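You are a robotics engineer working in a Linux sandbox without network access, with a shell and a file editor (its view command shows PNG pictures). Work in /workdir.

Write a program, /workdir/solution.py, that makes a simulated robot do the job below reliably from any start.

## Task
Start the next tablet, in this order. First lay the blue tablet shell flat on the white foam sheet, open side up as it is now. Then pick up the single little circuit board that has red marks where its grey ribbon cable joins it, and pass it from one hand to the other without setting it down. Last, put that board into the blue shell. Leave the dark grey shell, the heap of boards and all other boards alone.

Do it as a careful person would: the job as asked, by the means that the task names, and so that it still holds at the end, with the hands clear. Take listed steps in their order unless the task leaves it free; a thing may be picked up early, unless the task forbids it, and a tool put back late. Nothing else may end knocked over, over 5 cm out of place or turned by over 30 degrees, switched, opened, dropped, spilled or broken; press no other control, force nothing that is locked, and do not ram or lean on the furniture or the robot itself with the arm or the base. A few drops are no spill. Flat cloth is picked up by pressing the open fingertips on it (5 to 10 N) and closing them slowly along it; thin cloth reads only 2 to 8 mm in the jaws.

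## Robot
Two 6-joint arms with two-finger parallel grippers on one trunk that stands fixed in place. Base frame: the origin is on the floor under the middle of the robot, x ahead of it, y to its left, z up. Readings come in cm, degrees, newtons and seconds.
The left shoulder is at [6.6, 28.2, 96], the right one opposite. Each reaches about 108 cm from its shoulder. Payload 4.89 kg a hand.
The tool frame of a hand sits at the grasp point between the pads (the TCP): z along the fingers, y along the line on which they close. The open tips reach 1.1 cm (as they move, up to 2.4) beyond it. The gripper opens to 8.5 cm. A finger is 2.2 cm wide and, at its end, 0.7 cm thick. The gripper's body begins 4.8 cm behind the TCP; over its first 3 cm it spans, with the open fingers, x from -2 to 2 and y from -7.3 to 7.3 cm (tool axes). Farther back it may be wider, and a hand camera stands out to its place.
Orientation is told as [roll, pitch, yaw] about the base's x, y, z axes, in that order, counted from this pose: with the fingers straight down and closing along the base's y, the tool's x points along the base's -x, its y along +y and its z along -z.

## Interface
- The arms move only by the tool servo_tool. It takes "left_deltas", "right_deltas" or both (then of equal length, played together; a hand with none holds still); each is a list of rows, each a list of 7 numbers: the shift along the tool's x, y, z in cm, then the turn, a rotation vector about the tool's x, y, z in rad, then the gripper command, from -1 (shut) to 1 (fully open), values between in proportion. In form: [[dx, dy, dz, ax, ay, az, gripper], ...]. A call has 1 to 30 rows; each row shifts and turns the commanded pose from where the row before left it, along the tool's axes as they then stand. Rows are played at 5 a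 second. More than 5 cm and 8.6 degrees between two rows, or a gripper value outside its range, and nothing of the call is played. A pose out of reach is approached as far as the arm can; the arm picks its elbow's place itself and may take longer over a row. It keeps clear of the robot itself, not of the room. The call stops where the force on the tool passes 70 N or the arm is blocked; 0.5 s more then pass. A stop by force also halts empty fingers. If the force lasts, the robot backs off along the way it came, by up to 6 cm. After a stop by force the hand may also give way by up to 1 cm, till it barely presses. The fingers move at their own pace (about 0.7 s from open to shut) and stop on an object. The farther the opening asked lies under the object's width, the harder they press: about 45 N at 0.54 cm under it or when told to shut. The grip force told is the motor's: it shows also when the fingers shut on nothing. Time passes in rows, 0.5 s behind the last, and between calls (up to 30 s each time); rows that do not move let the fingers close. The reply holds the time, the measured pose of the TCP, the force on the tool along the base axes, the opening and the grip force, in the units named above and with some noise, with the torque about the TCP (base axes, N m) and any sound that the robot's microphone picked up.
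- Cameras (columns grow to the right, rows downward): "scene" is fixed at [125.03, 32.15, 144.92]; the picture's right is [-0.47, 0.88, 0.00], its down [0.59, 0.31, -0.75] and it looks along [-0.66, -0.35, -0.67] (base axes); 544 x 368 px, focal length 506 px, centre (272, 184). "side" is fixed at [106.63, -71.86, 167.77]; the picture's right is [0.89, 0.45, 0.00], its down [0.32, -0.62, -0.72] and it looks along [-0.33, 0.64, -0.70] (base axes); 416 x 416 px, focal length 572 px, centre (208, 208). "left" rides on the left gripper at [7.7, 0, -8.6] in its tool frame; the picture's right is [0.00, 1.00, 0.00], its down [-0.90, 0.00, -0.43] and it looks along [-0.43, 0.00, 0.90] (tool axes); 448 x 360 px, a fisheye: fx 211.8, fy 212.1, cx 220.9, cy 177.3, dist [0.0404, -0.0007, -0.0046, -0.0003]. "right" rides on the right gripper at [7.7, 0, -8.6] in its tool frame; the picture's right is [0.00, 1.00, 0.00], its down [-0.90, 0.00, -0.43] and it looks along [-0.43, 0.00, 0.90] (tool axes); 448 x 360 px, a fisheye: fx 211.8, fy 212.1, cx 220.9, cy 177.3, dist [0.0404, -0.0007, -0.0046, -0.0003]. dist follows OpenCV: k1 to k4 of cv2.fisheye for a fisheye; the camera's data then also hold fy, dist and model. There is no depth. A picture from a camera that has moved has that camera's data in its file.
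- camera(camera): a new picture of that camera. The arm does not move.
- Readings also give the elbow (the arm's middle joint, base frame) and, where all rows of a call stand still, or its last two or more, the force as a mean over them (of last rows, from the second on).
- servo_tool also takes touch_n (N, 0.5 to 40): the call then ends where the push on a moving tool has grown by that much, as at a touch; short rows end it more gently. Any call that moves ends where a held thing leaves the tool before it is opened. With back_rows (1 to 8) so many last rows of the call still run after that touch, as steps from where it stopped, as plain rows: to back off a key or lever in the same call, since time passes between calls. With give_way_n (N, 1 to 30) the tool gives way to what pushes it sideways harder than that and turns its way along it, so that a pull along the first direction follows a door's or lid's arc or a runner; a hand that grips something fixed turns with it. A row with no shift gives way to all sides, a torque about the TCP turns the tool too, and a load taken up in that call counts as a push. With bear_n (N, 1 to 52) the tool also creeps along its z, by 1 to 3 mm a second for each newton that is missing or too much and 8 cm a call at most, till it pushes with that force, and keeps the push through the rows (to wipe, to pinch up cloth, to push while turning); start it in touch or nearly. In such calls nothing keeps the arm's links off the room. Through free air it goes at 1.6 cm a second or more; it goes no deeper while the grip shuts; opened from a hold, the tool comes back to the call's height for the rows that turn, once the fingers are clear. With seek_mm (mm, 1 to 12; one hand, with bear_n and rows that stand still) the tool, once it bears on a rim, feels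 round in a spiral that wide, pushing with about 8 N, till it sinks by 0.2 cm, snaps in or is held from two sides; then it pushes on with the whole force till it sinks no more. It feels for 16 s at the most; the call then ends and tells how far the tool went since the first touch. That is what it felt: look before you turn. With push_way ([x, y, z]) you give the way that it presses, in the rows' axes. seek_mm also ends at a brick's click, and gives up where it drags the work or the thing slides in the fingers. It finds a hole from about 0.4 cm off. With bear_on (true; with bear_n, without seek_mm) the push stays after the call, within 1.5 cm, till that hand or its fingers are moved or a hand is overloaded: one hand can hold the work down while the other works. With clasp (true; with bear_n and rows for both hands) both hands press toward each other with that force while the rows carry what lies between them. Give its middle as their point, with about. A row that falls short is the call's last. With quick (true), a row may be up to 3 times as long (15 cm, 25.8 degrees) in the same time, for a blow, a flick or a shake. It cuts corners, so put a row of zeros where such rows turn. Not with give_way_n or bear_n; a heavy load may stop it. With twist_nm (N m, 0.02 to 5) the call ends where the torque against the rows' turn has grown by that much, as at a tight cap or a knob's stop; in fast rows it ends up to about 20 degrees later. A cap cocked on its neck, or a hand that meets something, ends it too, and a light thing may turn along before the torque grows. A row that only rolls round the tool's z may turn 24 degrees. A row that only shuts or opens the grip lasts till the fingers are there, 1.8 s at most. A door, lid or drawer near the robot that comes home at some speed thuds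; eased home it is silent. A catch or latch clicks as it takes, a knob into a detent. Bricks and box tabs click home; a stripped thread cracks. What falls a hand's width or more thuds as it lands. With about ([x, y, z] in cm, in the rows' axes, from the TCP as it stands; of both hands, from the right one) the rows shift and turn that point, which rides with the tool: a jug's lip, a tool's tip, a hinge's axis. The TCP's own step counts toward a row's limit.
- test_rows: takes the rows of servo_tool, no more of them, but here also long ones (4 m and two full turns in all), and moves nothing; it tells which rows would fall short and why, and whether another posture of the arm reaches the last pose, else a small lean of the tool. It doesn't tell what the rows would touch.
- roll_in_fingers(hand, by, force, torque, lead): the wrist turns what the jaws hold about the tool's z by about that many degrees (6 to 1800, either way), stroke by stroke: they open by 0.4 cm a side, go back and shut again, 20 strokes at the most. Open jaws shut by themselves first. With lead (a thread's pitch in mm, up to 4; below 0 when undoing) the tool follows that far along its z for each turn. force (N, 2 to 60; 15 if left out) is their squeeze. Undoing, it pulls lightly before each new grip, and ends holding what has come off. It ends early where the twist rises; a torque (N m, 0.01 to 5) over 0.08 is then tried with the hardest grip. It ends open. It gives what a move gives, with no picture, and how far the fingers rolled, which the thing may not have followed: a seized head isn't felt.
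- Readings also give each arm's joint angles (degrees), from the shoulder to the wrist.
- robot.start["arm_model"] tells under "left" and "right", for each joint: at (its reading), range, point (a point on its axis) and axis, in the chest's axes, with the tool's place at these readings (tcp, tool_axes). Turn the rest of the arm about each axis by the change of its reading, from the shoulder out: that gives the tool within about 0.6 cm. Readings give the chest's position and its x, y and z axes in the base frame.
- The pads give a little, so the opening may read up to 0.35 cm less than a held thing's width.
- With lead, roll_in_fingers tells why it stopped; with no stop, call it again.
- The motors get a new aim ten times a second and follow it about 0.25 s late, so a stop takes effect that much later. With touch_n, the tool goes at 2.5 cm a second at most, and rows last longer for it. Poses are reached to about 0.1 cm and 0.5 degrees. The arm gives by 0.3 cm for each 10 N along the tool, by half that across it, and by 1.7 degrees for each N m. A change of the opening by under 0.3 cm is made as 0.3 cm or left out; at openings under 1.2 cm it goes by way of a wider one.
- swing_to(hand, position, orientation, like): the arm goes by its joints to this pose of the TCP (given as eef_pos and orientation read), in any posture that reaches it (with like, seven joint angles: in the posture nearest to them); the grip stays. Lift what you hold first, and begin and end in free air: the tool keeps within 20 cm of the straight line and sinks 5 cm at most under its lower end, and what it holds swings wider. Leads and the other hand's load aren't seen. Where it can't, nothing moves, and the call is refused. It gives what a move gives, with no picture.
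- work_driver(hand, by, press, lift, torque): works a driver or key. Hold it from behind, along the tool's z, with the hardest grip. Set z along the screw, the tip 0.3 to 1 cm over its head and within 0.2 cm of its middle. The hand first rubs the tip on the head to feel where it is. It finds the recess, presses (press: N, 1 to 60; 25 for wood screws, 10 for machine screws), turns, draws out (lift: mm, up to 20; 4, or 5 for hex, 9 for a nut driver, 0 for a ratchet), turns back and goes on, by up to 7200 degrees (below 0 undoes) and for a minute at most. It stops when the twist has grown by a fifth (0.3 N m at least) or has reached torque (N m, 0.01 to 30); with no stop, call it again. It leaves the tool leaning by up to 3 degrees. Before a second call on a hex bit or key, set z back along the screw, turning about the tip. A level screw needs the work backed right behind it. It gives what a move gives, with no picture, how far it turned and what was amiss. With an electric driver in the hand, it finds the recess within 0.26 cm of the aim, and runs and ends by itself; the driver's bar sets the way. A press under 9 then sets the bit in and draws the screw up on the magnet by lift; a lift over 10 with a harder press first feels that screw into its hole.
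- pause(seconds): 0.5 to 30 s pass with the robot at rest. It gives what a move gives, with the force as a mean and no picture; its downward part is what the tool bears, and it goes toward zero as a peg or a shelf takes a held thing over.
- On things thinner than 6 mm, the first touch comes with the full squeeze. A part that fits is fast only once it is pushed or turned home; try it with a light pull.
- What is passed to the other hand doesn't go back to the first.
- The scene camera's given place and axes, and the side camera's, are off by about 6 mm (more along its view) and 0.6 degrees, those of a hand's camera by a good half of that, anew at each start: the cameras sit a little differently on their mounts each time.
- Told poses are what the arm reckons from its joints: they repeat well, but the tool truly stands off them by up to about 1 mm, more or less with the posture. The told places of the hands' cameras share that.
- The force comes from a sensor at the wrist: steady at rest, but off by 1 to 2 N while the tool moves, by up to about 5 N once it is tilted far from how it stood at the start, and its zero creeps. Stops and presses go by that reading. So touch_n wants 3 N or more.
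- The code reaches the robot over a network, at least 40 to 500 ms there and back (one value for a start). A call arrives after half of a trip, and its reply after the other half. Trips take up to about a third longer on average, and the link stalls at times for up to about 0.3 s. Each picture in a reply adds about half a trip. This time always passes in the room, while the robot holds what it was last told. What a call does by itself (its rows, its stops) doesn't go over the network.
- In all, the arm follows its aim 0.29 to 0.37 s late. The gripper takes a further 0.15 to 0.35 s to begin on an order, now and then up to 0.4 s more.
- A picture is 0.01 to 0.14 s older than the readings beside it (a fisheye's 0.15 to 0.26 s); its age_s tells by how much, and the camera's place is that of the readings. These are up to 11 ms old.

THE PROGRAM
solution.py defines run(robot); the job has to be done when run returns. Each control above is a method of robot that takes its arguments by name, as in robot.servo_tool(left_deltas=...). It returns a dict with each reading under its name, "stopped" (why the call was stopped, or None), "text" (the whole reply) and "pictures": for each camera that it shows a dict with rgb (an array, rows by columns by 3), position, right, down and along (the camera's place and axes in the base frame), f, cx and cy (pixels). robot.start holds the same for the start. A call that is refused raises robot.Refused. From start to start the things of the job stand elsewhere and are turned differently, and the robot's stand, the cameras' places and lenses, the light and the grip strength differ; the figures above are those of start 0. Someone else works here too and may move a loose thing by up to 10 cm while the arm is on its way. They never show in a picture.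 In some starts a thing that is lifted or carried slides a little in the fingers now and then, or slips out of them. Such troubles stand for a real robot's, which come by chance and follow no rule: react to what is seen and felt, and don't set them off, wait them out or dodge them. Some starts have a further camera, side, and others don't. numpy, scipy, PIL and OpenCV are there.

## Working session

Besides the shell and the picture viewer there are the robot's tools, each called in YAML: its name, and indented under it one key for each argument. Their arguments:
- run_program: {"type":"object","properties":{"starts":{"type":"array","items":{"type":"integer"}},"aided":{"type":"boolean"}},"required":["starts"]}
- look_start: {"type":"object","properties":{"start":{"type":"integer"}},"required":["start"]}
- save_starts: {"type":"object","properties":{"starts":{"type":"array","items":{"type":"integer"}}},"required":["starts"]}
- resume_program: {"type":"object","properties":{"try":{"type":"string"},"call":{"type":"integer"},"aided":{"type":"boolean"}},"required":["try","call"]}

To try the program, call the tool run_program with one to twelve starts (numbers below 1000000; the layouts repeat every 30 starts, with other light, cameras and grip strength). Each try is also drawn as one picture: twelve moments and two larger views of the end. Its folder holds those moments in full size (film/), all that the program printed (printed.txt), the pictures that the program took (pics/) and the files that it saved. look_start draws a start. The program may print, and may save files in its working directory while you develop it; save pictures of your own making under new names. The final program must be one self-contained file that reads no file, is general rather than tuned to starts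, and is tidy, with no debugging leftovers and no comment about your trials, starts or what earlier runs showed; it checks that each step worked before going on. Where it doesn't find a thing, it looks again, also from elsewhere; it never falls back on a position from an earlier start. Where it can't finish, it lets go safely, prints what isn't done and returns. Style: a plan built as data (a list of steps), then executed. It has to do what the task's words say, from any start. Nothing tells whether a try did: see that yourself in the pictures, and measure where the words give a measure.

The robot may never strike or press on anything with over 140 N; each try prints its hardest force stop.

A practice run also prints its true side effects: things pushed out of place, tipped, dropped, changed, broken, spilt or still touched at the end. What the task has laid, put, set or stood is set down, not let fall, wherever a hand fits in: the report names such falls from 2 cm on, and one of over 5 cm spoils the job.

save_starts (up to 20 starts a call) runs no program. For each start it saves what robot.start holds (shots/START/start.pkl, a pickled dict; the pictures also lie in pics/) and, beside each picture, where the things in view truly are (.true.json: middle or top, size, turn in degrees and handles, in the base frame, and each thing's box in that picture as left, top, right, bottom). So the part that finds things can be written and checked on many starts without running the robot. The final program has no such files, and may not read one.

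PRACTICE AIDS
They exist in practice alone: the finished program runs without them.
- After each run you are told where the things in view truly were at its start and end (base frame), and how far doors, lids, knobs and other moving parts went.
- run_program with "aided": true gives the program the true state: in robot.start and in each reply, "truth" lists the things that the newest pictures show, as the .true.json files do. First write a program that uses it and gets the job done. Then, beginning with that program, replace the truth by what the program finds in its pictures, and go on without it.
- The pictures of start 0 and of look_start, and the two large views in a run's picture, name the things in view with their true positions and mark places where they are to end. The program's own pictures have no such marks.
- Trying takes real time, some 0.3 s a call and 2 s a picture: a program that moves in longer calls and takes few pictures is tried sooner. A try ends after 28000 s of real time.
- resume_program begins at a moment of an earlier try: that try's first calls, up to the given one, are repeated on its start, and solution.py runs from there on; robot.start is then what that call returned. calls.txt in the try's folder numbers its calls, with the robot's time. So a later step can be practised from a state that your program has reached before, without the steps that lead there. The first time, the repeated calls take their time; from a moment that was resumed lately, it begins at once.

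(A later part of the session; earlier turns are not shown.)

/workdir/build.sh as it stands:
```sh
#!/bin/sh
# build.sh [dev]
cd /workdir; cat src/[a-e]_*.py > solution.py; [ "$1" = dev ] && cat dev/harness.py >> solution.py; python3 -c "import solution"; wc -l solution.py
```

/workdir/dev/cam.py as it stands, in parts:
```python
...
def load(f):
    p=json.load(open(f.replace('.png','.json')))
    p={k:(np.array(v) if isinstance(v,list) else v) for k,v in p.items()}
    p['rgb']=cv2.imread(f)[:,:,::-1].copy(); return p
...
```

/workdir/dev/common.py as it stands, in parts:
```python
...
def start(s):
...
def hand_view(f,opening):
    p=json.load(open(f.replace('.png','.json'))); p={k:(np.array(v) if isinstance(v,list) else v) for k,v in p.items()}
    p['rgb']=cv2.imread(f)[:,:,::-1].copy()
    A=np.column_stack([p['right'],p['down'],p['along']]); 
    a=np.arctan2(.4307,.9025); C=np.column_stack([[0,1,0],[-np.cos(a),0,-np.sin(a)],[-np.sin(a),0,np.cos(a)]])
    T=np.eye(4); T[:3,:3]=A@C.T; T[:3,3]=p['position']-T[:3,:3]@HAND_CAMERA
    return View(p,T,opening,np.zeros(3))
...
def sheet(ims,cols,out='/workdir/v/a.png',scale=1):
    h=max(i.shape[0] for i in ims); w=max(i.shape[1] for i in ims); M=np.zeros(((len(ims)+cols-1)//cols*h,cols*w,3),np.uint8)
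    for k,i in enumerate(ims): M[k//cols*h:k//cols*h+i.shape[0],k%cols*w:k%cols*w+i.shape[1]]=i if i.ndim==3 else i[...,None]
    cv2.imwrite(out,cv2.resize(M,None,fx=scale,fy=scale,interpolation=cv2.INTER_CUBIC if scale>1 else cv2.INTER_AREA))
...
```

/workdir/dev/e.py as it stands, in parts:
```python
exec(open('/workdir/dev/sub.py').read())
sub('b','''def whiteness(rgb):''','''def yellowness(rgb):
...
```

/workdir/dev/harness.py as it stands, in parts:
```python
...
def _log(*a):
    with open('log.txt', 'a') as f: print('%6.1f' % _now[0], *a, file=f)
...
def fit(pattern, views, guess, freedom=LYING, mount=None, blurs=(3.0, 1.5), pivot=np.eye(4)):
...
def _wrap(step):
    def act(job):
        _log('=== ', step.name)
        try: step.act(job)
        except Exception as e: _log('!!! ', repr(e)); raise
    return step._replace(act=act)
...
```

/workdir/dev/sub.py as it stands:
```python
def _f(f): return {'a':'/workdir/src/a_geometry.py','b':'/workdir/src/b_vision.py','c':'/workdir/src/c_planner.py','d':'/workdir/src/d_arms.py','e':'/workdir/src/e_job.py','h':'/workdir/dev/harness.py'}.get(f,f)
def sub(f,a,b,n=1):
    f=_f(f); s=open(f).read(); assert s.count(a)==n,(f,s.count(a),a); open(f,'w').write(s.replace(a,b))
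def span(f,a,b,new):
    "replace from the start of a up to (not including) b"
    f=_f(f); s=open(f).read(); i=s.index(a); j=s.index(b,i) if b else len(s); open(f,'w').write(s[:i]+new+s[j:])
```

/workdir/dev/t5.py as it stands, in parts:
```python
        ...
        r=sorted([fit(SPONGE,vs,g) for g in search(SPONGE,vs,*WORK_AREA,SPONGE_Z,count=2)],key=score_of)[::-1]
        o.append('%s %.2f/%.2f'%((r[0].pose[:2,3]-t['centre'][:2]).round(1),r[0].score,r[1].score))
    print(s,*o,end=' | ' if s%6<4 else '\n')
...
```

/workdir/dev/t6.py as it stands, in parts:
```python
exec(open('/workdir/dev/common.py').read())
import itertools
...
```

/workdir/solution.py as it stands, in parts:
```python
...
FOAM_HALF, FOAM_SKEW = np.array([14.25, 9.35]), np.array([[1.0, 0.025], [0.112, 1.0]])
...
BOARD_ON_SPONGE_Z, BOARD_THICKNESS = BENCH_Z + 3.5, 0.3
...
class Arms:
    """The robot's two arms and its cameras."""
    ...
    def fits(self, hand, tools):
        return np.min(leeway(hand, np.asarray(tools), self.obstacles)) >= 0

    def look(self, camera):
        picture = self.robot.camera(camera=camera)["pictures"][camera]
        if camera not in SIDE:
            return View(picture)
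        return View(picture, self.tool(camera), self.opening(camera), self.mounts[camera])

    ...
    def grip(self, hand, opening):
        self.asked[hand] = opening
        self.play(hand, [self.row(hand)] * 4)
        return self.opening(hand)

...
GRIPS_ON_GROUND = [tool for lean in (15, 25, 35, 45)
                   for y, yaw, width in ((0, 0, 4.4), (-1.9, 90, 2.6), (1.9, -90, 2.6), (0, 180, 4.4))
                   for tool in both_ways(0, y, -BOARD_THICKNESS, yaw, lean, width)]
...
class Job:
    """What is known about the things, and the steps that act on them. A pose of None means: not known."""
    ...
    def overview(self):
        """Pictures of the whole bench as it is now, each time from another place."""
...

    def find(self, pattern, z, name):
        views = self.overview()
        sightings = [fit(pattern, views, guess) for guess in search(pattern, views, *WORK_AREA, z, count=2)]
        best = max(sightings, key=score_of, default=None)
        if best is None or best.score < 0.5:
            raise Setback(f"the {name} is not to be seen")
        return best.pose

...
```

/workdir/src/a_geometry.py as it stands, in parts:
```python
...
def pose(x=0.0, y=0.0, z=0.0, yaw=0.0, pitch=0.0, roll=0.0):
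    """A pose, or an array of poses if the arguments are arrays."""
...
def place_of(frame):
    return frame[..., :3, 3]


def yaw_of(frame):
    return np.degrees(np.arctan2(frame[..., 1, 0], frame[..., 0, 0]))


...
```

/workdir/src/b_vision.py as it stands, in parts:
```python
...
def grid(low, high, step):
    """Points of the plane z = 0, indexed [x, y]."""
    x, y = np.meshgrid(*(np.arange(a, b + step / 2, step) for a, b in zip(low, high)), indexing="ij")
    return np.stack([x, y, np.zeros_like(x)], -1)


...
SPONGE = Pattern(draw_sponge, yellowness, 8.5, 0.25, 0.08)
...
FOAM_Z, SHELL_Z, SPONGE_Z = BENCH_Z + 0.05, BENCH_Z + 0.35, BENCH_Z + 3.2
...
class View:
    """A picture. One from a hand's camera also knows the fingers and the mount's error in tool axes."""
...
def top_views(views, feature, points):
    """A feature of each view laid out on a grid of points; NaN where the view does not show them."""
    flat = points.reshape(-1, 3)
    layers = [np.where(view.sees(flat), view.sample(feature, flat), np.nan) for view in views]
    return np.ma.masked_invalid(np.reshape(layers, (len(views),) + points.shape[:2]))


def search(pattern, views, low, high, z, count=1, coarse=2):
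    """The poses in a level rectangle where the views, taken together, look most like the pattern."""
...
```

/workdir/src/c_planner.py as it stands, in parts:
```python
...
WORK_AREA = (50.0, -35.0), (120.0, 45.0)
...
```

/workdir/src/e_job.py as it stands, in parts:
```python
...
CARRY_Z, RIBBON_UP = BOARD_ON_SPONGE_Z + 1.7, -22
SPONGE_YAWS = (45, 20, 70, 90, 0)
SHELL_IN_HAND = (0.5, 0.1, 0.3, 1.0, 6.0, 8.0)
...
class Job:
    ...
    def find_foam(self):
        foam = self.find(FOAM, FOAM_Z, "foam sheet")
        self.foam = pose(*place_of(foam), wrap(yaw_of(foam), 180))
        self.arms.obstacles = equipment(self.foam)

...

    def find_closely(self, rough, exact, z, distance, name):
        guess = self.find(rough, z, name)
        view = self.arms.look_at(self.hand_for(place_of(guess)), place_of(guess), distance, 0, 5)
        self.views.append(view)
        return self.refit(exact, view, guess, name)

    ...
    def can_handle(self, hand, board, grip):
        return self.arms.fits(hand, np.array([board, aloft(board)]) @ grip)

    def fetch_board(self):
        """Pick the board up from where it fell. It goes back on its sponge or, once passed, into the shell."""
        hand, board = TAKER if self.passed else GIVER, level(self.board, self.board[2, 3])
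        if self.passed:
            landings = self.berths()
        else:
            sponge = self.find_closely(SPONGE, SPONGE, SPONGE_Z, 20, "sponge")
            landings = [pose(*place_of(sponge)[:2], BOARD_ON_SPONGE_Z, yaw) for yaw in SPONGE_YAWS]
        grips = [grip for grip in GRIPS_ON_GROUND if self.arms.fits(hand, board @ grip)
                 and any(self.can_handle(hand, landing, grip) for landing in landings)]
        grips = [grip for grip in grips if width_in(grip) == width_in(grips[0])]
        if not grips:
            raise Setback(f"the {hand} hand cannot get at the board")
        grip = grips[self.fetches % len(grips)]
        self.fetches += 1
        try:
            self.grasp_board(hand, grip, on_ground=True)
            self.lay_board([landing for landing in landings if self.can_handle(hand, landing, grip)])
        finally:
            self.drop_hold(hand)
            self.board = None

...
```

```bash
cd /workdir && cat > dev/t7.py <<'EOF'
exec(open('/workdir/dev/common.py').read())
def fixed(f):
    p=json.load(open(f.replace('.png','.json'))); p={k:(np.array(v) if isinstance(v,list) else v) for k,v in p.items()}
    p['rgb']=cv2.imread(f)[:,:,::-1].copy(); return View(p)
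d='/workdir/runs/012_start1/pics/'
vs=[hand_view(d+'117_left.png',8.5),hand_view(d+'121_right.png',8.5),fixed(d+'123_scene.png'),fixed(d+'124_side.png')]
st,V,T=start(1); print(T['sponge'],T['foam sheet']['centre'])
for area in (WORK_AREA,((50,-35),(T['foam sheet']['centre'][0]-14,45))):
  for v in (vs,vs[:3],vs[1:2],vs[2:3]):
    print([(place_of(r.pose)[:2].round(1),round(float(yaw_of(r.pose))),round(r.score,2)) for r in [fit(SPONGE,v,g) for g in search(SPONGE,v,*area,SPONGE_Z,count=3)]])
P=grid(*WORK_AREA,0.2)+[0,0,SPONGE_Z]
t=top_views(vs,yellowness,P)
sheet([np.uint8(np.clip(x.filled(0)*400,0,255))[::-1,::-1] for x in [*t,np.ma.median(t,0)]]+[vs[1].rgb.astype(np.uint8)[:,:,::-1]],3)
for s in range(0,30,1):
    st,V,T=start(s); v=list(V.values()); t=T['sponge']
    o=[]
    for vs in (v,[V[c] for c in V if c!='side']):
        r=sorted([fit(SPONGE,vs,g) for g in search(SPONGE,vs,(50,-35),(T['foam sheet']['centre'][0]-14,45),SPONGE_Z,count=2)],key=score_of)[::-1]
        o.append('%s %.2f/%.2f'%((r[0].pose[:2,3]-t['centre'][:2]).round(1),r[0].score,r[-1].score))
    print(s,*o,end=' | ' if s%2<1 else '\n')
EOF
python3 dev/t7.py
```

```text
{'name': 'sponge', 'centre': [77.0, -16.0, 77.6], 'corners': [[80.0, -20.5, 76.3], [80.0, -11.5, 76.3], [74.0, -11.5, 76.3], [74.0, -20.5, 77.7]], 'top_z': 79.2, 'box': [22, 219, 64, 254]} [102.1, -13.3, 76.0]
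[(array([ 77.1, -15.9]), 91, np.float64(0.77)), (array([99.2, 38.9]), 68, np.float64(0.57)), (array([108.1, -26. ]), 177, np.float64(0.71))]
[(array([ 76.9, -15.7]), 90, np.float64(0.73)), (array([98.4, 36.5]), 54, np.float64(0.64)), (array([108.6, -25.4]), 175, np.float64(0.7))]
[(array([ 76.8, -14.9]), 90, np.float64(0.89)), (array([105.8, -24.7]), 138, np.float64(0.74)), (array([106.2,  23.5]), -3, np.float64(0.73))]
[(array([ 78.6, -15.9]), 89, np.float64(0.8)), (array([107.8, -35.1]), -21, np.float64(0.54)), (array([109.1, -25.4]), 4, np.float64(0.76))]
[(array([ 77.1, -15.9]), 91, np.float64(0.77)), (array([69.2, 18.3]), 94, np.float64(0.3)), (array([69.5, 37.7]), 89, np.float64(0.27))]
[(array([ 76.9, -15.7]), 90, np.float64(0.73)), (array([57.6, -9.7]), 75, np.float64(0.25)), (array([58.3, 18.2]), 93, np.float64(0.25))]
[(array([ 76.8, -14.9]), 90, np.float64(0.89)), (array([49.8, -8.5]), 71, np.float64(0.45)), (array([ 49.6, -34.4]), 79, np.float64(0.36))]
[(array([ 78.6, -15.9]), 89, np.float64(0.8)), (array([57.9, 18.4]), 106, np.float64(0.51)), (array([57.6, -9.9]), 74, np.float64(0.51))]
0 [-0.5 -3.1] 0.50/0.30 [-2.8 -0.1] 0.40/0.18 | 1 [-1.6 -1.9] 0.37/0.15 [-3.8 -0.5] 0.42/0.18
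2 [ 0.3 -3.2] 0.52/0.43 [-0.5  3.9] 0.42/0.30 | 3 [-2.4 -0.6] 0.36/0.25 [ -9.2 -27.3] 0.44/0.41
4 [ 2.9 -0.4] 0.45/0.29 [ 2.3 35.8] 0.34/0.34 | 5 [3.8 0.7] 0.50/0.34 [4.2 0.5] 0.54/0.41
6 [-1. -4.] 0.45/0.41 [-1.5  3.7] 0.51/0.48 | 7 [ 0.7 -3.8] 0.52/0.29 [ 3.6 -0.1] 0.53/0.38
8 [ 0.4 -4.3] 0.56/0.16 [-0.1 -3.6] 0.52/0.23 | 9 [0.4 4.6] 0.46/0.39 [0.4 5.1] 0.55/0.46
10 [ 0.  -2.7] 0.49/0.45 [-22.2 -19.1] 0.39/0.35 | 11 [-0.   4.4] 0.47/0.04 [-0.3  4.5] 0.52/0.46
12 [-0.2 -3.4] 0.46/0.29 [-1.6 -1.8] 0.43/0.27 | 13 [-0.7 -3.5] 0.50/0.49 [-2.1 -2.2] 0.42/0.33
14 [0.  3.8] 0.51/0.12 [-0.2  3.8] 0.59/0.51 | 15 [ 5.  37.2] 0.34/0.34 [-12.4 -25.9] 0.51/0.41
16 [ 0.  -3.6] 0.50/0.41 [-2.8 -1.7] 0.40/0.15 | 17 [ 0.9 -3.5] 0.39/0.36 [-11.  -24.9] 0.39/0.31
18 [-2.4 -0.8] 0.39/0.18 [-2.4 -0.6] 0.45/0.26 | 19 [ 2.1 -1.5] 0.46/0.10 [-2.8 -1.2] 0.42/0.09
20 [-0.8 -1.7] 0.40/0.31 [-3.  -0.4] 0.40/0.33 | Traceback (most recent call last):
  File "/workdir/dev/t7.py", line 15, in <module>
    st,V,T=start(s); v=list(V.values()); t=T['sponge']
                                           ~^^^^^^^^^^
KeyError: 'sponge'
```

View /workdir/v/a.png

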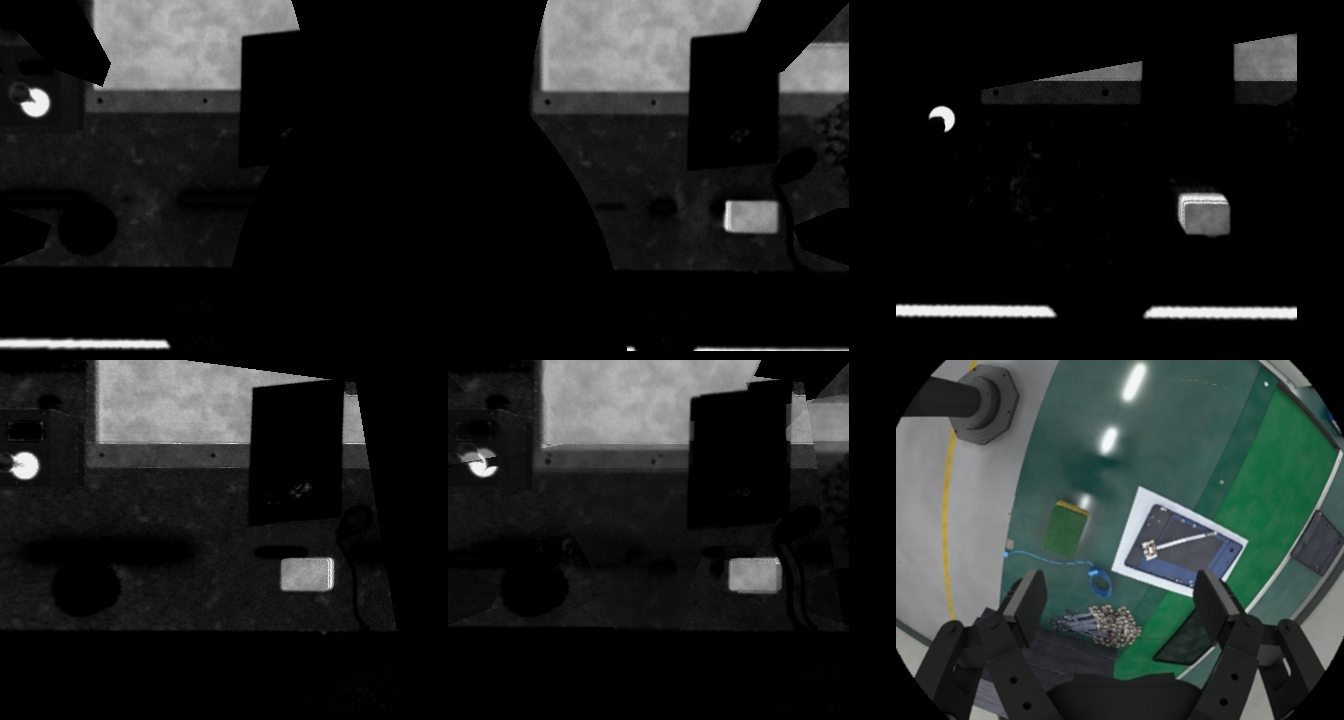

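```bash
cd /workdir && python3 - <<'EOF'
exec(open('/workdir/dev/sub.py').read())
sub('e','''    def find(self, pattern, z, name):
        views = self.overview()
        sightings = [fit(pattern, views, guess) for guess in search(pattern, views, *WORK_AREA, z, count=2)]''',
'''    def find(self, pattern, z, name, area=WORK_AREA):
        views = self.overview()
        sightings = [fit(pattern, views, guess) for guess in search(pattern, views, *area, z, count=2)]''')
sub('e','''    def find_closely(self, rough, exact, z, distance, name):
        guess = self.find(rough, z, name)''','''    def find_closely(self, rough, exact, z, distance, name, area=WORK_AREA):
        guess = self.find(rough, z, name, area)''')
sub('e','''            sponge = self.find_closely(SPONGE, SPONGE, SPONGE_Z, 20, "sponge")
            landings = [pose(*place_of(sponge)[:2], BOARD_ON_SPONGE_Z, yaw) for yaw in SPONGE_YAWS]
        grips = [grip for grip in GRIPS_ON_GROUND if self.arms.fits(hand, board @ grip)
''','''            before_foam = WORK_AREA[0], (self.foam[0, 3] - FOAM_HALF[0], WORK_AREA[1][1])
            sponge = self.find_closely(SPONGE, SPONGE, SPONGE_Z, 20, "sponge", before_foam)
            landings = [pose(*place_of(sponge)[:2], BOARD_ON_SPONGE_Z, yaw) @ pose(x=-0.7) for yaw in SPONGE_YAWS]
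        grips = [grip for grip in GRIPS_ON_GROUND if self.can_handle(hand, board, grip)
''')
sub('e','SPONGE_YAWS = (45, 20, 70, 90, 0)','SPONGE_YAWS = (45, 20, 70, 90, 0, -20)')
EOF
cat >> dev/harness.py <<'EOF'
EOF
cat > dev/x2.py <<'EOF'
# forced drops during the carry; which one is chosen by the start (time-independent hash of the first pose)
_st = {}
_follow = Arms.follow
_pass = Job.pass_board
def _drop_pass(job):
    if _st.get('dropped'): return _pass(job)
    _st['dropped'] = True
    share = [0.25, 0.45, 0.6, 0.75, 0.9, 1.0][int(abs(job.arms.robot.start['left_eef_pos'][0] * 100 + job.arms.robot.start['right_eef_pos'][1] * 100)) % 6]
    def follow(arms, hand, poses, pace=2.0, **o):
        Arms.follow = _follow
        n = int(share * len(poses)); _follow(arms, hand, poses[:n], pace)
        _log('FORCED DROP', share); arms.grip(hand, 3.4); arms.look(hand); arms.grip(hand, 0)
        if n < len(poses): _follow(arms, hand, poses[n:], pace)
    Arms.follow = follow
    return _pass(job)
PLAN = [_wrap(s._replace(act=_drop_pass)) if 'pass the' in s.name else s for s in PLAN]
EOF
./build.sh dev && cat dev/x2.py >> solution.py
```

```text
1254 solution.py
```

run_program:
  starts: [19,20,21,22,23,24]
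  aided: true

```text
start 19: the program ran to its end; ended at 391 s after 179 calls; force stops 0; side effects: strap snap was pushed out of place; sponge was pushed out of place; picture: runs/016_start19/film.png
truly, at the start (base frame, cm): tablet shell middle [83.2, 13.4, 76.4], turned 104.0 degrees; foam sheet middle [92.1, -8.3, 76.0], its own corners [[76.8, 1.4, 76.1], [78.9, -17.3, 76.1], [107.4, -18.0, 75.8], [105.3, 0.8, 75.8]], 100% lying open; returned board middle [67.0, -11.0, 79.4], turned 90.0 degrees; screw shaker middle [64.0, 33.5, 77.5], turned -70.0 degrees; ribbon cable middle [67.0, -6.4, 79.2], turned to 2.0 degrees (shut 0.0, open 120.0); sponge middle [67.0, -11.0, 77.6]; earth cord middle [65.8, -19.7, 76.2]; ribbon cable middle [67.0, 0.1, 78.5], turned to 8.3 degrees (shut 0.0, open 120.0); steel bracket middle [69.9, -47.4, 96.6], turned -115.0 degrees; strap snap middle [75.2, -18.2, 77.0], turned 134.0 degrees; wrist strap middle [77.8, -20.9, 77.1], its own corners [[75.4, -18.7, 76.1], [75.7, -18.4, 76.1], [75.7, -18.4, 78.2], [75.5, -18.7, 78.2]], 17% lying open; tweezer leg middle [66.5, -52.4, 96.9], turned to -0.0 degrees (shut 0.0, open 3.0); ribbon cable middle [75.4, -33.8, 77.5], turned to -8.6 degrees (shut 0.0, open 120.0); tweezers middle [66.8, -52.4, 96.9], turned -56.0 degrees; ribbon cable middle [72.4, -37.6, 76.7], turned to -0.7 degrees (shut 0.0, open 120.0); ribbon cable middle [73.6, -35.8, 76.1], turned to -0.9 degrees (shut 0.0, open 120.0)
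truly, at the end (base frame, cm): tablet shell middle [92.6, -7.8, 76.5], turned 100.0 degrees; foam sheet middle [92.1, -8.3, 76.0], its own corners [[76.9, 1.4, 76.1], [78.9, -17.3, 76.1], [107.4, -18.0, 75.8], [105.3, 0.8, 75.8]], 100% lying open; returned board middle [87.6, -9.1, 76.5], turned 17.0 degrees; screw shaker middle [64.0, 33.5, 77.5], turned -70.0 degrees; sponge middle [67.0, -23.2, 77.8]; earth cord middle [64.9, -23.5, 76.2]; tweezers middle [66.8, -52.4, 96.9], turned -56.0 degrees; strap snap middle [73.7, -22.4, 77.0], turned 168.0 degrees; ribbon cable middle [72.4, -37.6, 76.7], turned to -0.7 degrees (shut 0.0, open 120.0); cover tray middle [69.0, -58.2, 94.4], turned 91.0 degrees; ribbon cable middle [75.4, -33.8, 77.5], turned to -8.6 degrees (shut 0.0, open 120.0); ribbon cable middle [72.2, -38.6, 76.1], turned to -0.4 degrees (shut 0.0, open 120.0); ribbon cable middle [73.6, -35.8, 76.1], turned to -0.9 degrees (shut 0.0, open 120.0); ribbon cable middle [74.1, -37.9, 76.8], turned to -3.1 degrees (shut 0.0, open 120.0); ribbon cable middle [73.7, -38.8, 76.8], turned to -2.8 degrees (shut 0.0, open 120.0); wrist strap middle [77.2, -22.4, 77.1], its own corners [[74.2, -22.7, 76.1], [74.3, -22.3, 76.1], [74.3, -22.3, 78.2], [74.2, -22.7, 78.2]], 16% lying open
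truly, parts that move: ribbon cable turns from 0 (shut) to 120 (open) degrees: 2 at the start, 2 to 2 on the way, 2 at the end; ribbon cable turns from 0 (shut) to 120 (open) degrees: 8.3 at the start, 8.3 to 8.7 on the way, 8.7 at the end; tweezer leg turns from 0 (shut) to 3 (open) degrees: -0 at the start, -0 to -0 on the way, -0 at the end; ribbon cable turns from 0 (shut) to 120 (open) degrees: -8.6 at the start, -8.6 to -8.6 on the way, -8.6 at the end; ribbon cable turns from 0 (shut) to 120 (open) degrees: -0.7 at the start, -0.7 to -0.7 on the way, -0.7 at the end; ribbon cable turns from 0 (shut) to 120 (open) degrees: -0.9 at the start, -0.9 to -0.9 on the way, -0.9 at the end; ribbon cable turns from 0 (shut) to 120 (open) degrees: -0.4 at the start, -0.4 to -0.4 on the way, -0.4 at the end; emergency stop slides from 0 (shut) to 6 (open) mm: 0 at the start, 0 to 0 on the way, 0 at the end
Trying to pass the board to the other hand: the board is not in the fingers.
Done: the shell lies on the foam, and the board, passed from hand to hand, lies in the shell.

start 20: the program ran to its end; ended at 538 s after 262 calls; force stops 0; side effects: none; picture: runs/016_start20/film.png
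truly, at the start (base frame, cm): tablet shell middle [73.7, 16.9, 76.4], turned 76.0 degrees; foam sheet middle [97.1, -3.3, 76.0], its own corners [[81.8, 6.4, 76.1], [83.9, -12.3, 76.1], [112.4, -13.0, 75.8], [110.3, 5.8, 75.8]], 100% lying open; returned board middle [72.0, -6.0, 79.4], turned 90.0 degrees; screw shaker middle [69.0, 38.5, 77.5], turned -70.0 degrees; ribbon cable middle [72.0, -1.4, 79.2], turned to 2.0 degrees (shut 0.0, open 120.0); sponge middle [72.0, -6.0, 77.6]; earth cord middle [70.8, -14.7, 76.2]; ribbon cable middle [72.0, 5.1, 78.5], turned to 8.3 degrees (shut 0.0, open 120.0); strap snap middle [80.2, -13.2, 77.0], turned 134.0 degrees; steel bracket middle [74.9, -42.4, 96.6], turned -115.0 degrees; wrist strap middle [82.8, -15.9, 77.1], its own corners [[80.4, -13.7, 76.1], [80.7, -13.4, 76.1], [80.7, -13.4, 78.2], [80.5, -13.7, 78.2]], 17% lying open; ribbon cable middle [80.4, -28.8, 77.5], turned to -8.6 degrees (shut 0.0, open 120.0); ribbon cable middle [77.4, -32.6, 76.7], turned to -0.7 degrees (shut 0.0, open 120.0); tweezer leg middle [71.5, -47.4, 96.9], turned to -0.0 degrees (shut 0.0, open 3.0); ribbon cable middle [78.6, -30.8, 76.1], turned to -0.9 degrees (shut 0.0, open 120.0); ribbon cable middle [77.2, -33.6, 76.1], turned to -0.4 degrees (shut 0.0, open 120.0)
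truly, at the end (base frame, cm): tablet shell middle [97.0, -3.2, 76.5], turned 90.0 degrees; foam sheet middle [97.1, -3.3, 76.0], its own corners [[81.9, 6.4, 76.1], [83.9, -12.3, 76.1], [112.4, -13.0, 75.8], [110.4, 5.8, 75.8]], 100% lying open; returned board middle [92.6, -4.4, 76.5], turned 16.0 degrees; tweezers middle [71.8, -47.6, 96.9], turned -56.0 degrees; screw shaker middle [69.0, 38.5, 77.5], turned -70.0 degrees; earth cord middle [70.8, -14.7, 76.2]; cover tray middle [74.0, -53.5, 94.4], turned 91.0 degrees; foam tray middle [74.4, -53.6, 90.3], turned -89.0 degrees; ribbon cable middle [77.4, -32.6, 76.7], turned to -0.7 degrees (shut 0.0, open 120.0); sponge middle [71.9, -6.2, 77.6]; ribbon cable middle [77.2, -33.6, 76.1], turned to -0.4 degrees (shut 0.0, open 120.0); ribbon cable middle [78.7, -33.8, 76.8], turned to -2.8 degrees (shut 0.0, open 120.0); ribbon cable middle [78.6, -30.8, 76.1], turned to -0.9 degrees (shut 0.0, open 120.0); ribbon cable middle [79.1, -32.9, 76.8], turned to -3.1 degrees (shut 0.0, open 120.0); ribbon cable middle [80.4, -28.8, 77.5], turned to -8.6 degrees (shut 0.0, open 120.0); foam tray middle [75.0, -53.3, 86.2], turned -90.0 degrees
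truly, parts that move: ribbon cable turns from 0 (shut) to 120 (open) degrees: 2 at the start, 2 to 2 on the way, 2 at the end; ribbon cable turns from 0 (shut) to 120 (open) degrees: 8.3 at the start, 8.3 to 8.7 on the way, 8.7 at the end; ribbon cable turns from 0 (shut) to 120 (open) degrees: -8.6 at the start, -8.6 to -8.6 on the way, -8.6 at the end; ribbon cable turns from 0 (shut) to 120 (open) degrees: -0.7 at the start, -0.7 to -0.7 on the way, -0.7 at the end; tweezer leg turns from 0 (shut) to 3 (open) degrees: -0 at the start, -0 to -0 on the way, -0 at the end; ribbon cable turns from 0 (shut) to 120 (open) degrees: -0.9 at the start, -0.9 to -0.9 on the way, -0.9 at the end; ribbon cable turns from 0 (shut) to 120 (open) degrees: -0.4 at the start, -0.4 to -0.4 on the way, -0.4 at the end; ribbon cable turns from 0 (shut) to 120 (open) degrees: -3.1 at the start, -3.1 to -3.1 on the way, -3.1 at the end
Trying to pass the board to the other hand: the board is not in the fingers.
Trying to find the board with the red marks: the pictures of the board do not agree.
Trying to fetch the board, if it has fallen: the board is not where it was expected.
Trying to find the board with the red marks: the pictures of the board do not agree.
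Trying to find the board with the red marks: the pictures of the board do not agree.
Trying to fetch the board, if it has fallen: the right arm stopped: stopped in row 3 (right hand): the held thing left the tool; the commanded pose is now the measured one.
Trying to pass the board to the other hand: the right arm stopped: stopped in row 15 (right hand): the held thing left the tool; the commanded pose is now the measured one.
Done: the shell lies on the foam, and the board, passed from hand to hand, lies in the shell.

start 21: the program ran to its end; ended at 422 s after 203 calls; force stops 0; side effects: returned board was let fall 3 cm into its place; picture: runs/016_start21/film.png
truly, at the start (base frame, cm): tablet shell middle [69.0, 6.5, 76.4], turned 82.0 degrees; foam sheet middle [97.1, -8.3, 76.0], its own corners [[81.8, 1.4, 76.1], [83.9, -17.3, 76.1], [112.4, -18.0, 75.8], [110.3, 0.8, 75.8]], 100% lying open; returned board middle [72.0, -11.0, 79.4], turned 90.0 degrees; steel bracket middle [74.9, -47.4, 96.6], turned -115.0 degrees; tweezer leg middle [71.5, -52.4, 96.9], turned to -0.0 degrees (shut 0.0, open 3.0); tweezers middle [71.8, -52.4, 96.9], turned -56.0 degrees; cover tray middle [74.0, -58.2, 94.4], turned 91.0 degrees; screw shaker middle [69.0, 33.5, 77.5], turned -70.0 degrees; ribbon cable middle [80.4, -33.8, 77.5], turned to -8.6 degrees (shut 0.0, open 120.0); ribbon cable middle [77.4, -37.6, 76.7], turned to -0.7 degrees (shut 0.0, open 120.0); foam tray middle [74.4, -58.6, 90.3], turned -89.0 degrees; ribbon cable middle [79.1, -37.9, 76.8], turned to -3.1 degrees (shut 0.0, open 120.0); ribbon cable middle [78.7, -38.8, 76.8], turned to -2.8 degrees (shut 0.0, open 120.0); ribbon cable middle [80.7, -38.2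, 77.3], turned to 0.8 degrees (shut 0.0, open 120.0); ribbon cable middle [81.2, -37.6, 77.4], turned to -4.6 degrees (shut 0.0, open 120.0); ribbon cable middle [77.2, -38.6, 76.1], turned to -0.4 degrees (shut 0.0, open 120.0)
truly, at the end (base frame, cm): tablet shell middle [97.0, -8.1, 76.5], turned 91.0 degrees; foam sheet middle [97.1, -8.3, 76.0], its own corners [[81.8, 1.4, 76.1], [83.9, -17.3, 76.1], [112.4, -17.9, 75.8], [110.3, 0.8, 75.8]], 100% lying open; returned board middle [76.8, -9.8, 77.8], turned 74.0 degrees; steel bracket middle [74.9, -47.4, 96.6], turned -115.0 degrees; screw shaker middle [69.0, 33.5, 77.5], turned -70.0 degrees; tweezer leg middle [71.5, -52.4, 96.9], turned to -0.0 degrees (shut 0.0, open 3.0); tweezers middle [71.8, -52.4, 96.9], turned -56.0 degrees; earth cord middle [70.8, -19.7, 76.2]; sponge middle [72.0, -11.0, 77.6]; ribbon cable middle [77.4, -37.6, 76.7], turned to -0.7 degrees (shut 0.0, open 120.0); cover tray middle [74.0, -58.2, 94.4], turned 91.0 degrees; ribbon cable middle [77.2, -38.6, 76.1], turned to -0.4 degrees (shut 0.0, open 120.0); ribbon cable middle [80.4, -33.8, 77.5], turned to -8.6 degrees (shut 0.0, open 120.0); strap snap middle [80.2, -18.2, 77.0], turned 134.0 degrees; ribbon cable middle [78.6, -35.8, 76.1], turned to -0.9 degrees (shut 0.0, open 120.0); ribbon cable middle [79.1, -37.9, 76.8], turned to -3.1 degrees (shut 0.0, open 120.0)
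truly, parts that move: tweezer leg turns from 0 (shut) to 3 (open) degrees: -0 at the start, -0 to -0 on the way, -0 at the end; ribbon cable turns from 0 (shut) to 120 (open) degrees: -8.6 at the start, -8.6 to -8.6 on the way, -8.6 at the end; ribbon cable turns from 0 (shut) to 120 (open) degrees: -0.7 at the start, -0.7 to -0.7 on the way, -0.7 at the end; ribbon cable turns from 0 (shut) to 120 (open) degrees: -3.1 at the start, -3.1 to -3.1 on the way, -3.1 at the end; ribbon cable turns from 0 (shut) to 120 (open) degrees: -2.8 at the start, -2.8 to -2.8 on the way, -2.8 at the end; ribbon cable turns from 0 (shut) to 120 (open) degrees: 0.8 at the start, 0.8 to 0.8 on the way, 0.8 at the end; ribbon cable turns from 0 (shut) to 120 (open) degrees: -4.6 at the start, -4.6 to -4.6 on the way, -4.6 at the end; ribbon cable turns from 0 (shut) to 120 (open) degrees: -0.4 at the start, -0.4 to -0.4 on the way, -0.4 at the end
Trying to pass the board to the other hand: the board is not in the fingers.
Trying to find the board with the red marks: the board with the red marks is not to be seen.
Trying to find the board with the red marks: the board with the red marks is not to be seen.
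Trying to find the board with the red marks: the board with the red marks is not to be seen.
Trying to find the board with the red marks: the board with the red marks is not to be seen.
Trying to find the board with the red marks: the board with the red marks is not to be seen.
Trying to find the board with the red marks: the board with the red marks is not to be seen.
Trying to find the board with the red marks: the board with the red marks is not to be seen.
Trying to find the board with the red marks: the board with the red marks is not to be seen.
Trying to find the board with the red marks: the board with the red marks is not to be seen.
Not done: find the board with the red marks; find the blue shell; lay the shell on the foam; fetch the board, if it has fallen; pick up the board; pass the board to the other hand; put the board into the shell; check the result and clear the hands.

start 22: the program ran to its end; ended at 508 s after 203 calls; force stops 0; side effects: returned board was let fall 3 cm into its place; picture: runs/016_start22/film.png
truly, at the start (base frame, cm): tablet shell middle [65.6, 3.9, 76.4], turned 11.0 degrees; foam sheet middle [92.1, -13.3, 76.0], its own corners [[76.8, -3.6, 76.1], [78.9, -22.3, 76.1], [107.4, -23.0, 75.8], [105.3, -4.2, 75.8]], 100% lying open; returned board middle [67.0, -16.0, 79.4], turned 90.0 degrees; screw shaker middle [64.0, 28.5, 77.5], turned -70.0 degrees; steel bracket middle [69.9, -52.4, 96.6], turned -115.0 degrees; earth cord middle [65.8, -24.7, 76.2]; sponge middle [67.0, -16.0, 77.6]; ribbon cable middle [67.0, -11.4, 79.2], turned to 2.0 degrees (shut 0.0, open 120.0); emergency stop middle [88.1, 36.5, 84.6], slid to 0.0 (shut 0.0, open 0.6); tweezer leg middle [66.5, -57.4,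 96.9], turned to -0.0 degrees (shut 0.0, open 3.0); tweezers middle [66.8, -57.4, 96.9], turned -56.0 degrees; strap snap middle [75.2, -23.2, 77.0], turned 134.0 degrees; wrist strap middle [77.8, -25.9, 77.1], its own corners [[75.4, -23.7, 76.1], [75.7, -23.4, 76.1], [75.7, -23.4, 78.2], [75.5, -23.7, 78.2]], 17% lying open; ribbon cable middle [67.0, -4.9, 78.5], turned to 8.3 degrees (shut 0.0, open 120.0); ribbon cable middle [75.4, -38.8, 77.5], turned to -8.6 degrees (shut 0.0, open 120.0); belt stop button middle [87.5, 44.7, 82.2], slid to -0.0 (shut 0.0, open 0.4)
truly, at the end (base frame, cm): tablet shell middle [92.1, -13.2, 76.5], turned 90.0 degrees; foam sheet middle [92.1, -13.3, 76.0], its own corners [[76.8, -3.6, 76.1], [78.9, -22.3, 76.1], [107.4, -23.0, 75.8], [105.3, -4.2, 75.8]], 100% lying open; returned board middle [71.8, -15.0, 77.8], turned 73.0 degrees; screw shaker middle [64.0, 28.5, 77.5], turned -70.0 degrees; earth cord middle [65.8, -24.7, 76.2]; sponge middle [67.0, -16.0, 77.6]; tweezer leg middle [66.5, -57.4, 96.9], turned to -0.0 degrees (shut 0.0, open 3.0); tweezers middle [66.8, -57.4, 96.9], turned -56.0 degrees; strap snap middle [75.2, -23.2, 77.0], turned 134.0 degrees; ribbon cable middle [73.1, -10.7, 77.1], turned to -1.4 degrees (shut 0.0, open 120.0); wrist strap middle [77.8, -25.9, 77.1], its own corners [[75.4, -23.7, 76.1], [75.7, -23.4, 76.1], [75.7, -23.4, 78.2], [75.5, -23.7, 78.2]], 17% lying open; ribbon cable middle [75.4, -38.8, 77.5], turned to -8.6 degrees (shut 0.0, open 120.0); ribbon cable middle [72.4, -42.6, 76.7], turned to -0.7 degrees (shut 0.0, open 120.0); ribbon cable middle [73.6, -40.8, 76.1], turned to -0.9 degrees (shut 0.0, open 120.0); ribbon cable middle [72.2, -43.6, 76.1], turned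 to -0.4 degrees (shut 0.0, open 120.0); ribbon cable middle [74.1, -42.9, 76.8], turned to -3.1 degrees (shut 0.0, open 120.0)
truly, parts that move: ribbon cable turns from 0 (shut) to 120 (open) degrees: 2 at the start, 2 to 2.4 on the way, 2.4 at the end; emergency stop slides from 0 (shut) to 6 (open) mm: 0 at the start, 0 to 0 on the way, 0 at the end; tweezer leg turns from 0 (shut) to 3 (open) degrees: -0 at the start, -0 to -0 on the way, -0 at the end; ribbon cable turns from 0 (shut) to 120 (open) degrees: 8.3 at the start, 8.3 to 8.7 on the way, 8.7 at the end; ribbon cable turns from 0 (shut) to 120 (open) degrees: -8.6 at the start, -8.6 to -8.6 on the way, -8.6 at the end; belt stop button slides from 0 (shut) to 4 (open) mm: -0 at the start, -0 to -0 on the way, -0 at the end; belt start button slides from 0 (shut) to 4 (open) mm: -0 at the start, -0 to -0 on the way, -0 at the end; belt speed dial turns from 0 (shut) to 90 (open) degrees: 0 at the start, 0 to 0 on the way, 0 at the end
Trying to pass the board to the other hand: the board is not in the fingers.
Trying to find the board with the red marks: the board with the red marks is not to be seen.
Trying to find the board with the red marks: the board with the red marks is not to be seen.
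Trying to find the board with the red marks: the board with the red marks is not to be seen.
Trying to find the board with the red marks: the board with the red marks is not to be seen.
Trying to find the board with the red marks: the board with the red marks is not to be seen.
Trying to find the board with the red marks: the board with the red marks is not to be seen.
Trying to find the board with the red marks: the board with the red marks is not to be seen.
Trying to find the board with the red marks: the board with the red marks is not to be seen.
Trying to find the board with the red marks: the board with the red marks is not to be seen.
Not done: find the board with the red marks; find the blue shell; lay the shell on the foam; fetch the board, if it has fallen; pick up the board; pass the board to the other hand; put the board into the shell; check the result and clear the hands.

start 23: the program ran to its end; ended at 431 s after 201 calls; force stops 0; side effects: returned board was let fall 4 cm into its place; picture: runs/016_start23/film.png
truly, at the start (base frame, cm): tablet shell middle [65.5, 9.3, 76.4], turned 167.0 degrees; foam sheet middle [92.1, -8.3, 76.0], its own corners [[76.8, 1.4, 76.1], [78.9, -17.3, 76.1], [107.4, -18.0, 75.8], [105.3, 0.8, 75.8]], 100% lying open; returned board middle [67.0, -11.0, 79.4], turned 90.0 degrees; ribbon cable middle [67.0, -6.4, 79.2], turned to 2.0 degrees (shut 0.0, open 120.0); sponge middle [67.0, -11.0, 77.6]; earth cord middle [65.8, -19.7, 76.2]; screw shaker middle [64.0, 33.5, 77.5], turned -70.0 degrees; ribbon cable middle [67.0, 0.1, 78.5], turned to 8.3 degrees (shut 0.0, open 120.0); strap snap middle [75.2, -18.2, 77.0], turned 134.0 degrees; wrist strap middle [77.8, -20.9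, 77.1], its own corners [[75.4, -18.7, 76.1], [75.7, -18.4, 76.1], [75.7, -18.4, 78.2], [75.5, -18.7, 78.2]], 17% lying open; steel bracket middle [69.9, -47.4, 96.6], turned -115.0 degrees; ribbon cable middle [75.4, -33.8, 77.5], turned to -8.6 degrees (shut 0.0, open 120.0); ribbon cable middle [72.4, -37.6, 76.7], turned to -0.7 degrees (shut 0.0, open 120.0); ribbon cable middle [73.6, -35.8, 76.1], turned to -0.9 degrees (shut 0.0, open 120.0); ribbon cable middle [76.9, -33.9, 76.2], turned to 0.5 degrees (shut 0.0, open 120.0); ribbon cable middle [74.1, -37.9, 76.8], turned to -3.1 degrees (shut 0.0, open 120.0)
truly, at the end (base frame, cm): tablet shell middle [92.3, -8.3, 76.5], turned 90.0 degrees; foam sheet middle [92.1, -8.3, 76.0], its own corners [[76.8, 1.4, 76.1], [78.9, -17.3, 76.1], [107.4, -17.9, 75.8], [105.3, 0.8, 75.8]], 100% lying open; returned board middle [79.3, -9.0, 76.8], turned 42.0 degrees; steel bracket middle [69.9, -47.4, 96.6], turned -115.0 degrees; tweezer leg middle [66.5, -52.4, 96.9], turned to -0.0 degrees (shut 0.0, open 3.0); screw shaker middle [64.0, 33.5, 77.5], turned -70.0 degrees; tweezers middle [66.8, -52.4, 96.9], turned -56.0 degrees; earth cord middle [65.8, -19.7, 76.2]; sponge middle [67.0, -10.7, 77.6]; ribbon cable middle [72.4, -37.6, 76.7], turned to -0.7 degrees (shut 0.0, open 120.0); ribbon cable middle [75.4, -33.8, 77.5], turned to -8.6 degrees (shut 0.0, open 120.0); cover tray middle [69.0, -58.2, 94.4], turned 91.0 degrees; strap snap middle [75.2, -18.2, 77.0], turned 134.0 degrees; ribbon cable middle [72.2, -38.6, 76.1], turned to -0.4 degrees (shut 0.0, open 120.0); ribbon cable middle [73.6, -35.8, 76.1], turned to -0.9 degrees (shut 0.0, open 120.0); ribbon cable middle [74.1, -37.9, 76.8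], turned to -3.1 degrees (shut 0.0, open 120.0)
truly, parts that move: ribbon cable turns from 0 (shut) to 120 (open) degrees: 2 at the start, 2 to 2 on the way, 2 at the end; ribbon cable turns from 0 (shut) to 120 (open) degrees: 8.3 at the start, 8.3 to 8.7 on the way, 8.7 at the end; ribbon cable turns from 0 (shut) to 120 (open) degrees: -8.6 at the start, -8.6 to -8.6 on the way, -8.6 at the end; ribbon cable turns from 0 (shut) to 120 (open) degrees: -0.7 at the start, -0.7 to -0.7 on the way, -0.7 at the end; ribbon cable turns from 0 (shut) to 120 (open) degrees: -0.9 at the start, -0.9 to -0.9 on the way, -0.9 at the end; ribbon cable turns from 0 (shut) to 120 (open) degrees: 0.5 at the start, 0.5 to 0.5 on the way, 0.5 at the end; ribbon cable turns from 0 (shut) to 120 (open) degrees: -3.1 at the start, -3.1 to -3.1 on the way, -3.1 at the end; tweezer leg turns from 0 (shut) to 3 (open) degrees: -0 at the start, -0 to -0 on the way, -0 at the end
Trying to pass the board to the other hand: the board is not in the fingers.
Trying to find the board with the red marks: the pictures of the board do not agree.
Trying to find the board with the red marks: the pictures of the board do not agree.
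Trying to find the board with the red marks: the pictures of the board do not agree.
Trying to find the board with the red marks: the pictures of the board do not agree.
Trying to find the board with the red marks: the pictures of the board do not agree.
Trying to find the board with the red marks: the board with the red marks is not to be seen.
Trying to find the board with the red marks: the pictures of the board do not agree.
Trying to find the board with the red marks: the pictures of the board do not agree.
Trying to find the board with the red marks: the pictures of the board do not agree.
Not done: find the board with the red marks; find the blue shell; lay the shell on the foam; fetch the board, if it has fallen; pick up the board; pass the board to the other hand; put the board into the shell; check the result and clear the hands.

start 24: the program ran to its end; ended at 450 s after 226 calls; force stops 0; side effects: none; picture: runs/016_start24/film.png
truly, at the start (base frame, cm): tablet shell middle [67.5, 10.1, 76.4], turned 178.0 degrees; foam sheet middle [97.1, -8.3, 76.0], its own corners [[81.8, 1.4, 76.1], [83.9, -17.3, 76.1], [112.4, -18.0, 75.8], [110.3, 0.8, 75.8]], 100% lying open; returned board middle [72.0, -11.0, 79.4], turned 90.0 degrees; screw shaker middle [69.0, 33.5, 77.5], turned -70.0 degrees; earth cord middle [70.8, -19.7, 76.2]; sponge middle [72.0, -11.0, 77.6]; ribbon cable middle [72.0, -6.4, 79.2], turned to 2.0 degrees (shut 0.0, open 120.0); ribbon cable middle [72.0, 0.1, 78.5], turned to 8.3 degrees (shut 0.0, open 120.0); steel bracket middle [74.9, -47.4, 96.6], turned -115.0 degrees; strap snap middle [80.2, -18.2, 77.0], turned 134.0 degrees; tweezer leg middle [71.5, -52.4, 96.9], turned to -0.0 degrees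 (shut 0.0, open 3.0); tweezers middle [71.8, -52.4, 96.9], turned -56.0 degrees; wrist strap middle [82.8, -20.9, 77.1], its own corners [[80.4, -18.7, 76.1], [80.7, -18.4, 76.1], [80.7, -18.4, 78.2], [80.5, -18.7, 78.2]], 17% lying open; ribbon cable middle [80.4, -33.8, 77.5], turned to -8.6 degrees (shut 0.0, open 120.0); ribbon cable middle [77.4, -37.6, 76.7], turned to -0.7 degrees (shut 0.0, open 120.0); ribbon cable middle [78.6, -35.8, 76.1], turned to -0.9 degrees (shut 0.0, open 120.0)
truly, at the end (base frame, cm): tablet shell middle [97.2, -8.2, 76.5], turned 90.0 degrees; foam sheet middle [97.1, -8.3, 76.0], its own corners [[81.8, 1.4, 76.1], [83.9, -17.3, 76.1], [112.4, -17.9, 75.8], [110.3, 0.8, 75.8]], 100% lying open; returned board middle [76.8, -9.7, 77.8], turned 73.0 degrees; steel bracket middle [74.9, -47.4, 96.6], turned -115.0 degrees; screw shaker middle [69.0, 33.5, 77.5], turned -70.0 degrees; tweezer leg middle [71.5, -52.4, 96.9], turned to -0.0 degrees (shut 0.0, open 3.0); tweezers middle [71.8, -52.4, 96.9], turned -56.0 degrees; earth cord middle [70.8, -19.7, 76.2]; sponge middle [72.0, -10.8, 77.6]; ribbon cable middle [77.4, -37.6, 76.7], turned to -0.7 degrees (shut 0.0, open 120.0); cover tray middle [74.0, -58.2, 94.4], turned 91.0 degrees; ribbon cable middle [77.2, -38.6, 76.1], turned to -0.4 degrees (shut 0.0, open 120.0); ribbon cable middle [80.4, -33.8, 77.5], turned to -8.6 degrees (shut 0.0, open 120.0); strap snap middle [80.2, -18.2, 77.0], turned 134.0 degrees; ribbon cable middle [78.6, -35.8, 76.1], turned to -0.9 degrees (shut 0.0, open 120.0); ribbon cable middle [80.7, -38.2, 77.3], turned to 0.8 degrees (shut 0.0, open 120.0)
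truly, parts that move: ribbon cable turns from 0 (shut) to 120 (open) degrees: 2 at the start, 2 to 2.2 on the way, 2.2 at the end; ribbon cable turns from 0 (shut) to 120 (open) degrees: 8.3 at the start, 8.3 to 8.7 on the way, 8.7 at the end; tweezer leg turns from 0 (shut) to 3 (open) degrees: -0 at the start, -0 to -0 on the way, -0 at the end; ribbon cable turns from 0 (shut) to 120 (open) degrees: -8.6 at the start, -8.6 to -8.6 on the way, -8.6 at the end; ribbon cable turns from 0 (shut) to 120 (open) degrees: -0.7 at the start, -0.7 to -0.7 on the way, -0.7 at the end; ribbon cable turns from 0 (shut) to 120 (open) degrees: -0.9 at the start, -0.9 to -0.9 on the way, -0.9 at the end; ribbon cable turns from 0 (shut) to 120 (open) degrees: -0.4 at the start, -0.4 to -0.4 on the way, -0.4 at the end; emergency stop slides from 0 (shut) to 6 (open) mm: 0 at the start, 0 to 0 on the way, 0 at the end
Trying to lay the shell on the foam: the right arm stopped: stopped in row 14 (right hand): the held thing left the tool; the commanded pose is now the measured one.
Trying to pass the board to the other hand: the board is not in the fingers.
Trying to find the board with the red marks: the board with the red marks is not to be seen.
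Trying to find the board with the red marks: the board with the red marks is not to be seen.
Trying to find the board with the red marks: the board with the red marks is not to be seen.
Trying to find the board with the red marks: the board with the red marks is not to be seen.
Trying to find the board with the red marks: the board with the red marks is not to be seen.
Trying to find the board with the red marks: the board with the red marks is not to be seen.
Trying to find the board with the red marks: the board with the red marks is not to be seen.
Trying to find the board with the red marks: the board with the red marks is not to be seen.
Trying to find the board with the red marks: the board with the red marks is not to be seen.
Not done: find the board with the red marks; find the blue shell; lay the shell on the foam; fetch the board, if it has fallen; pick up the board; pass the board to the other hand; put the board into the shell; check the result and clear the hands.
```

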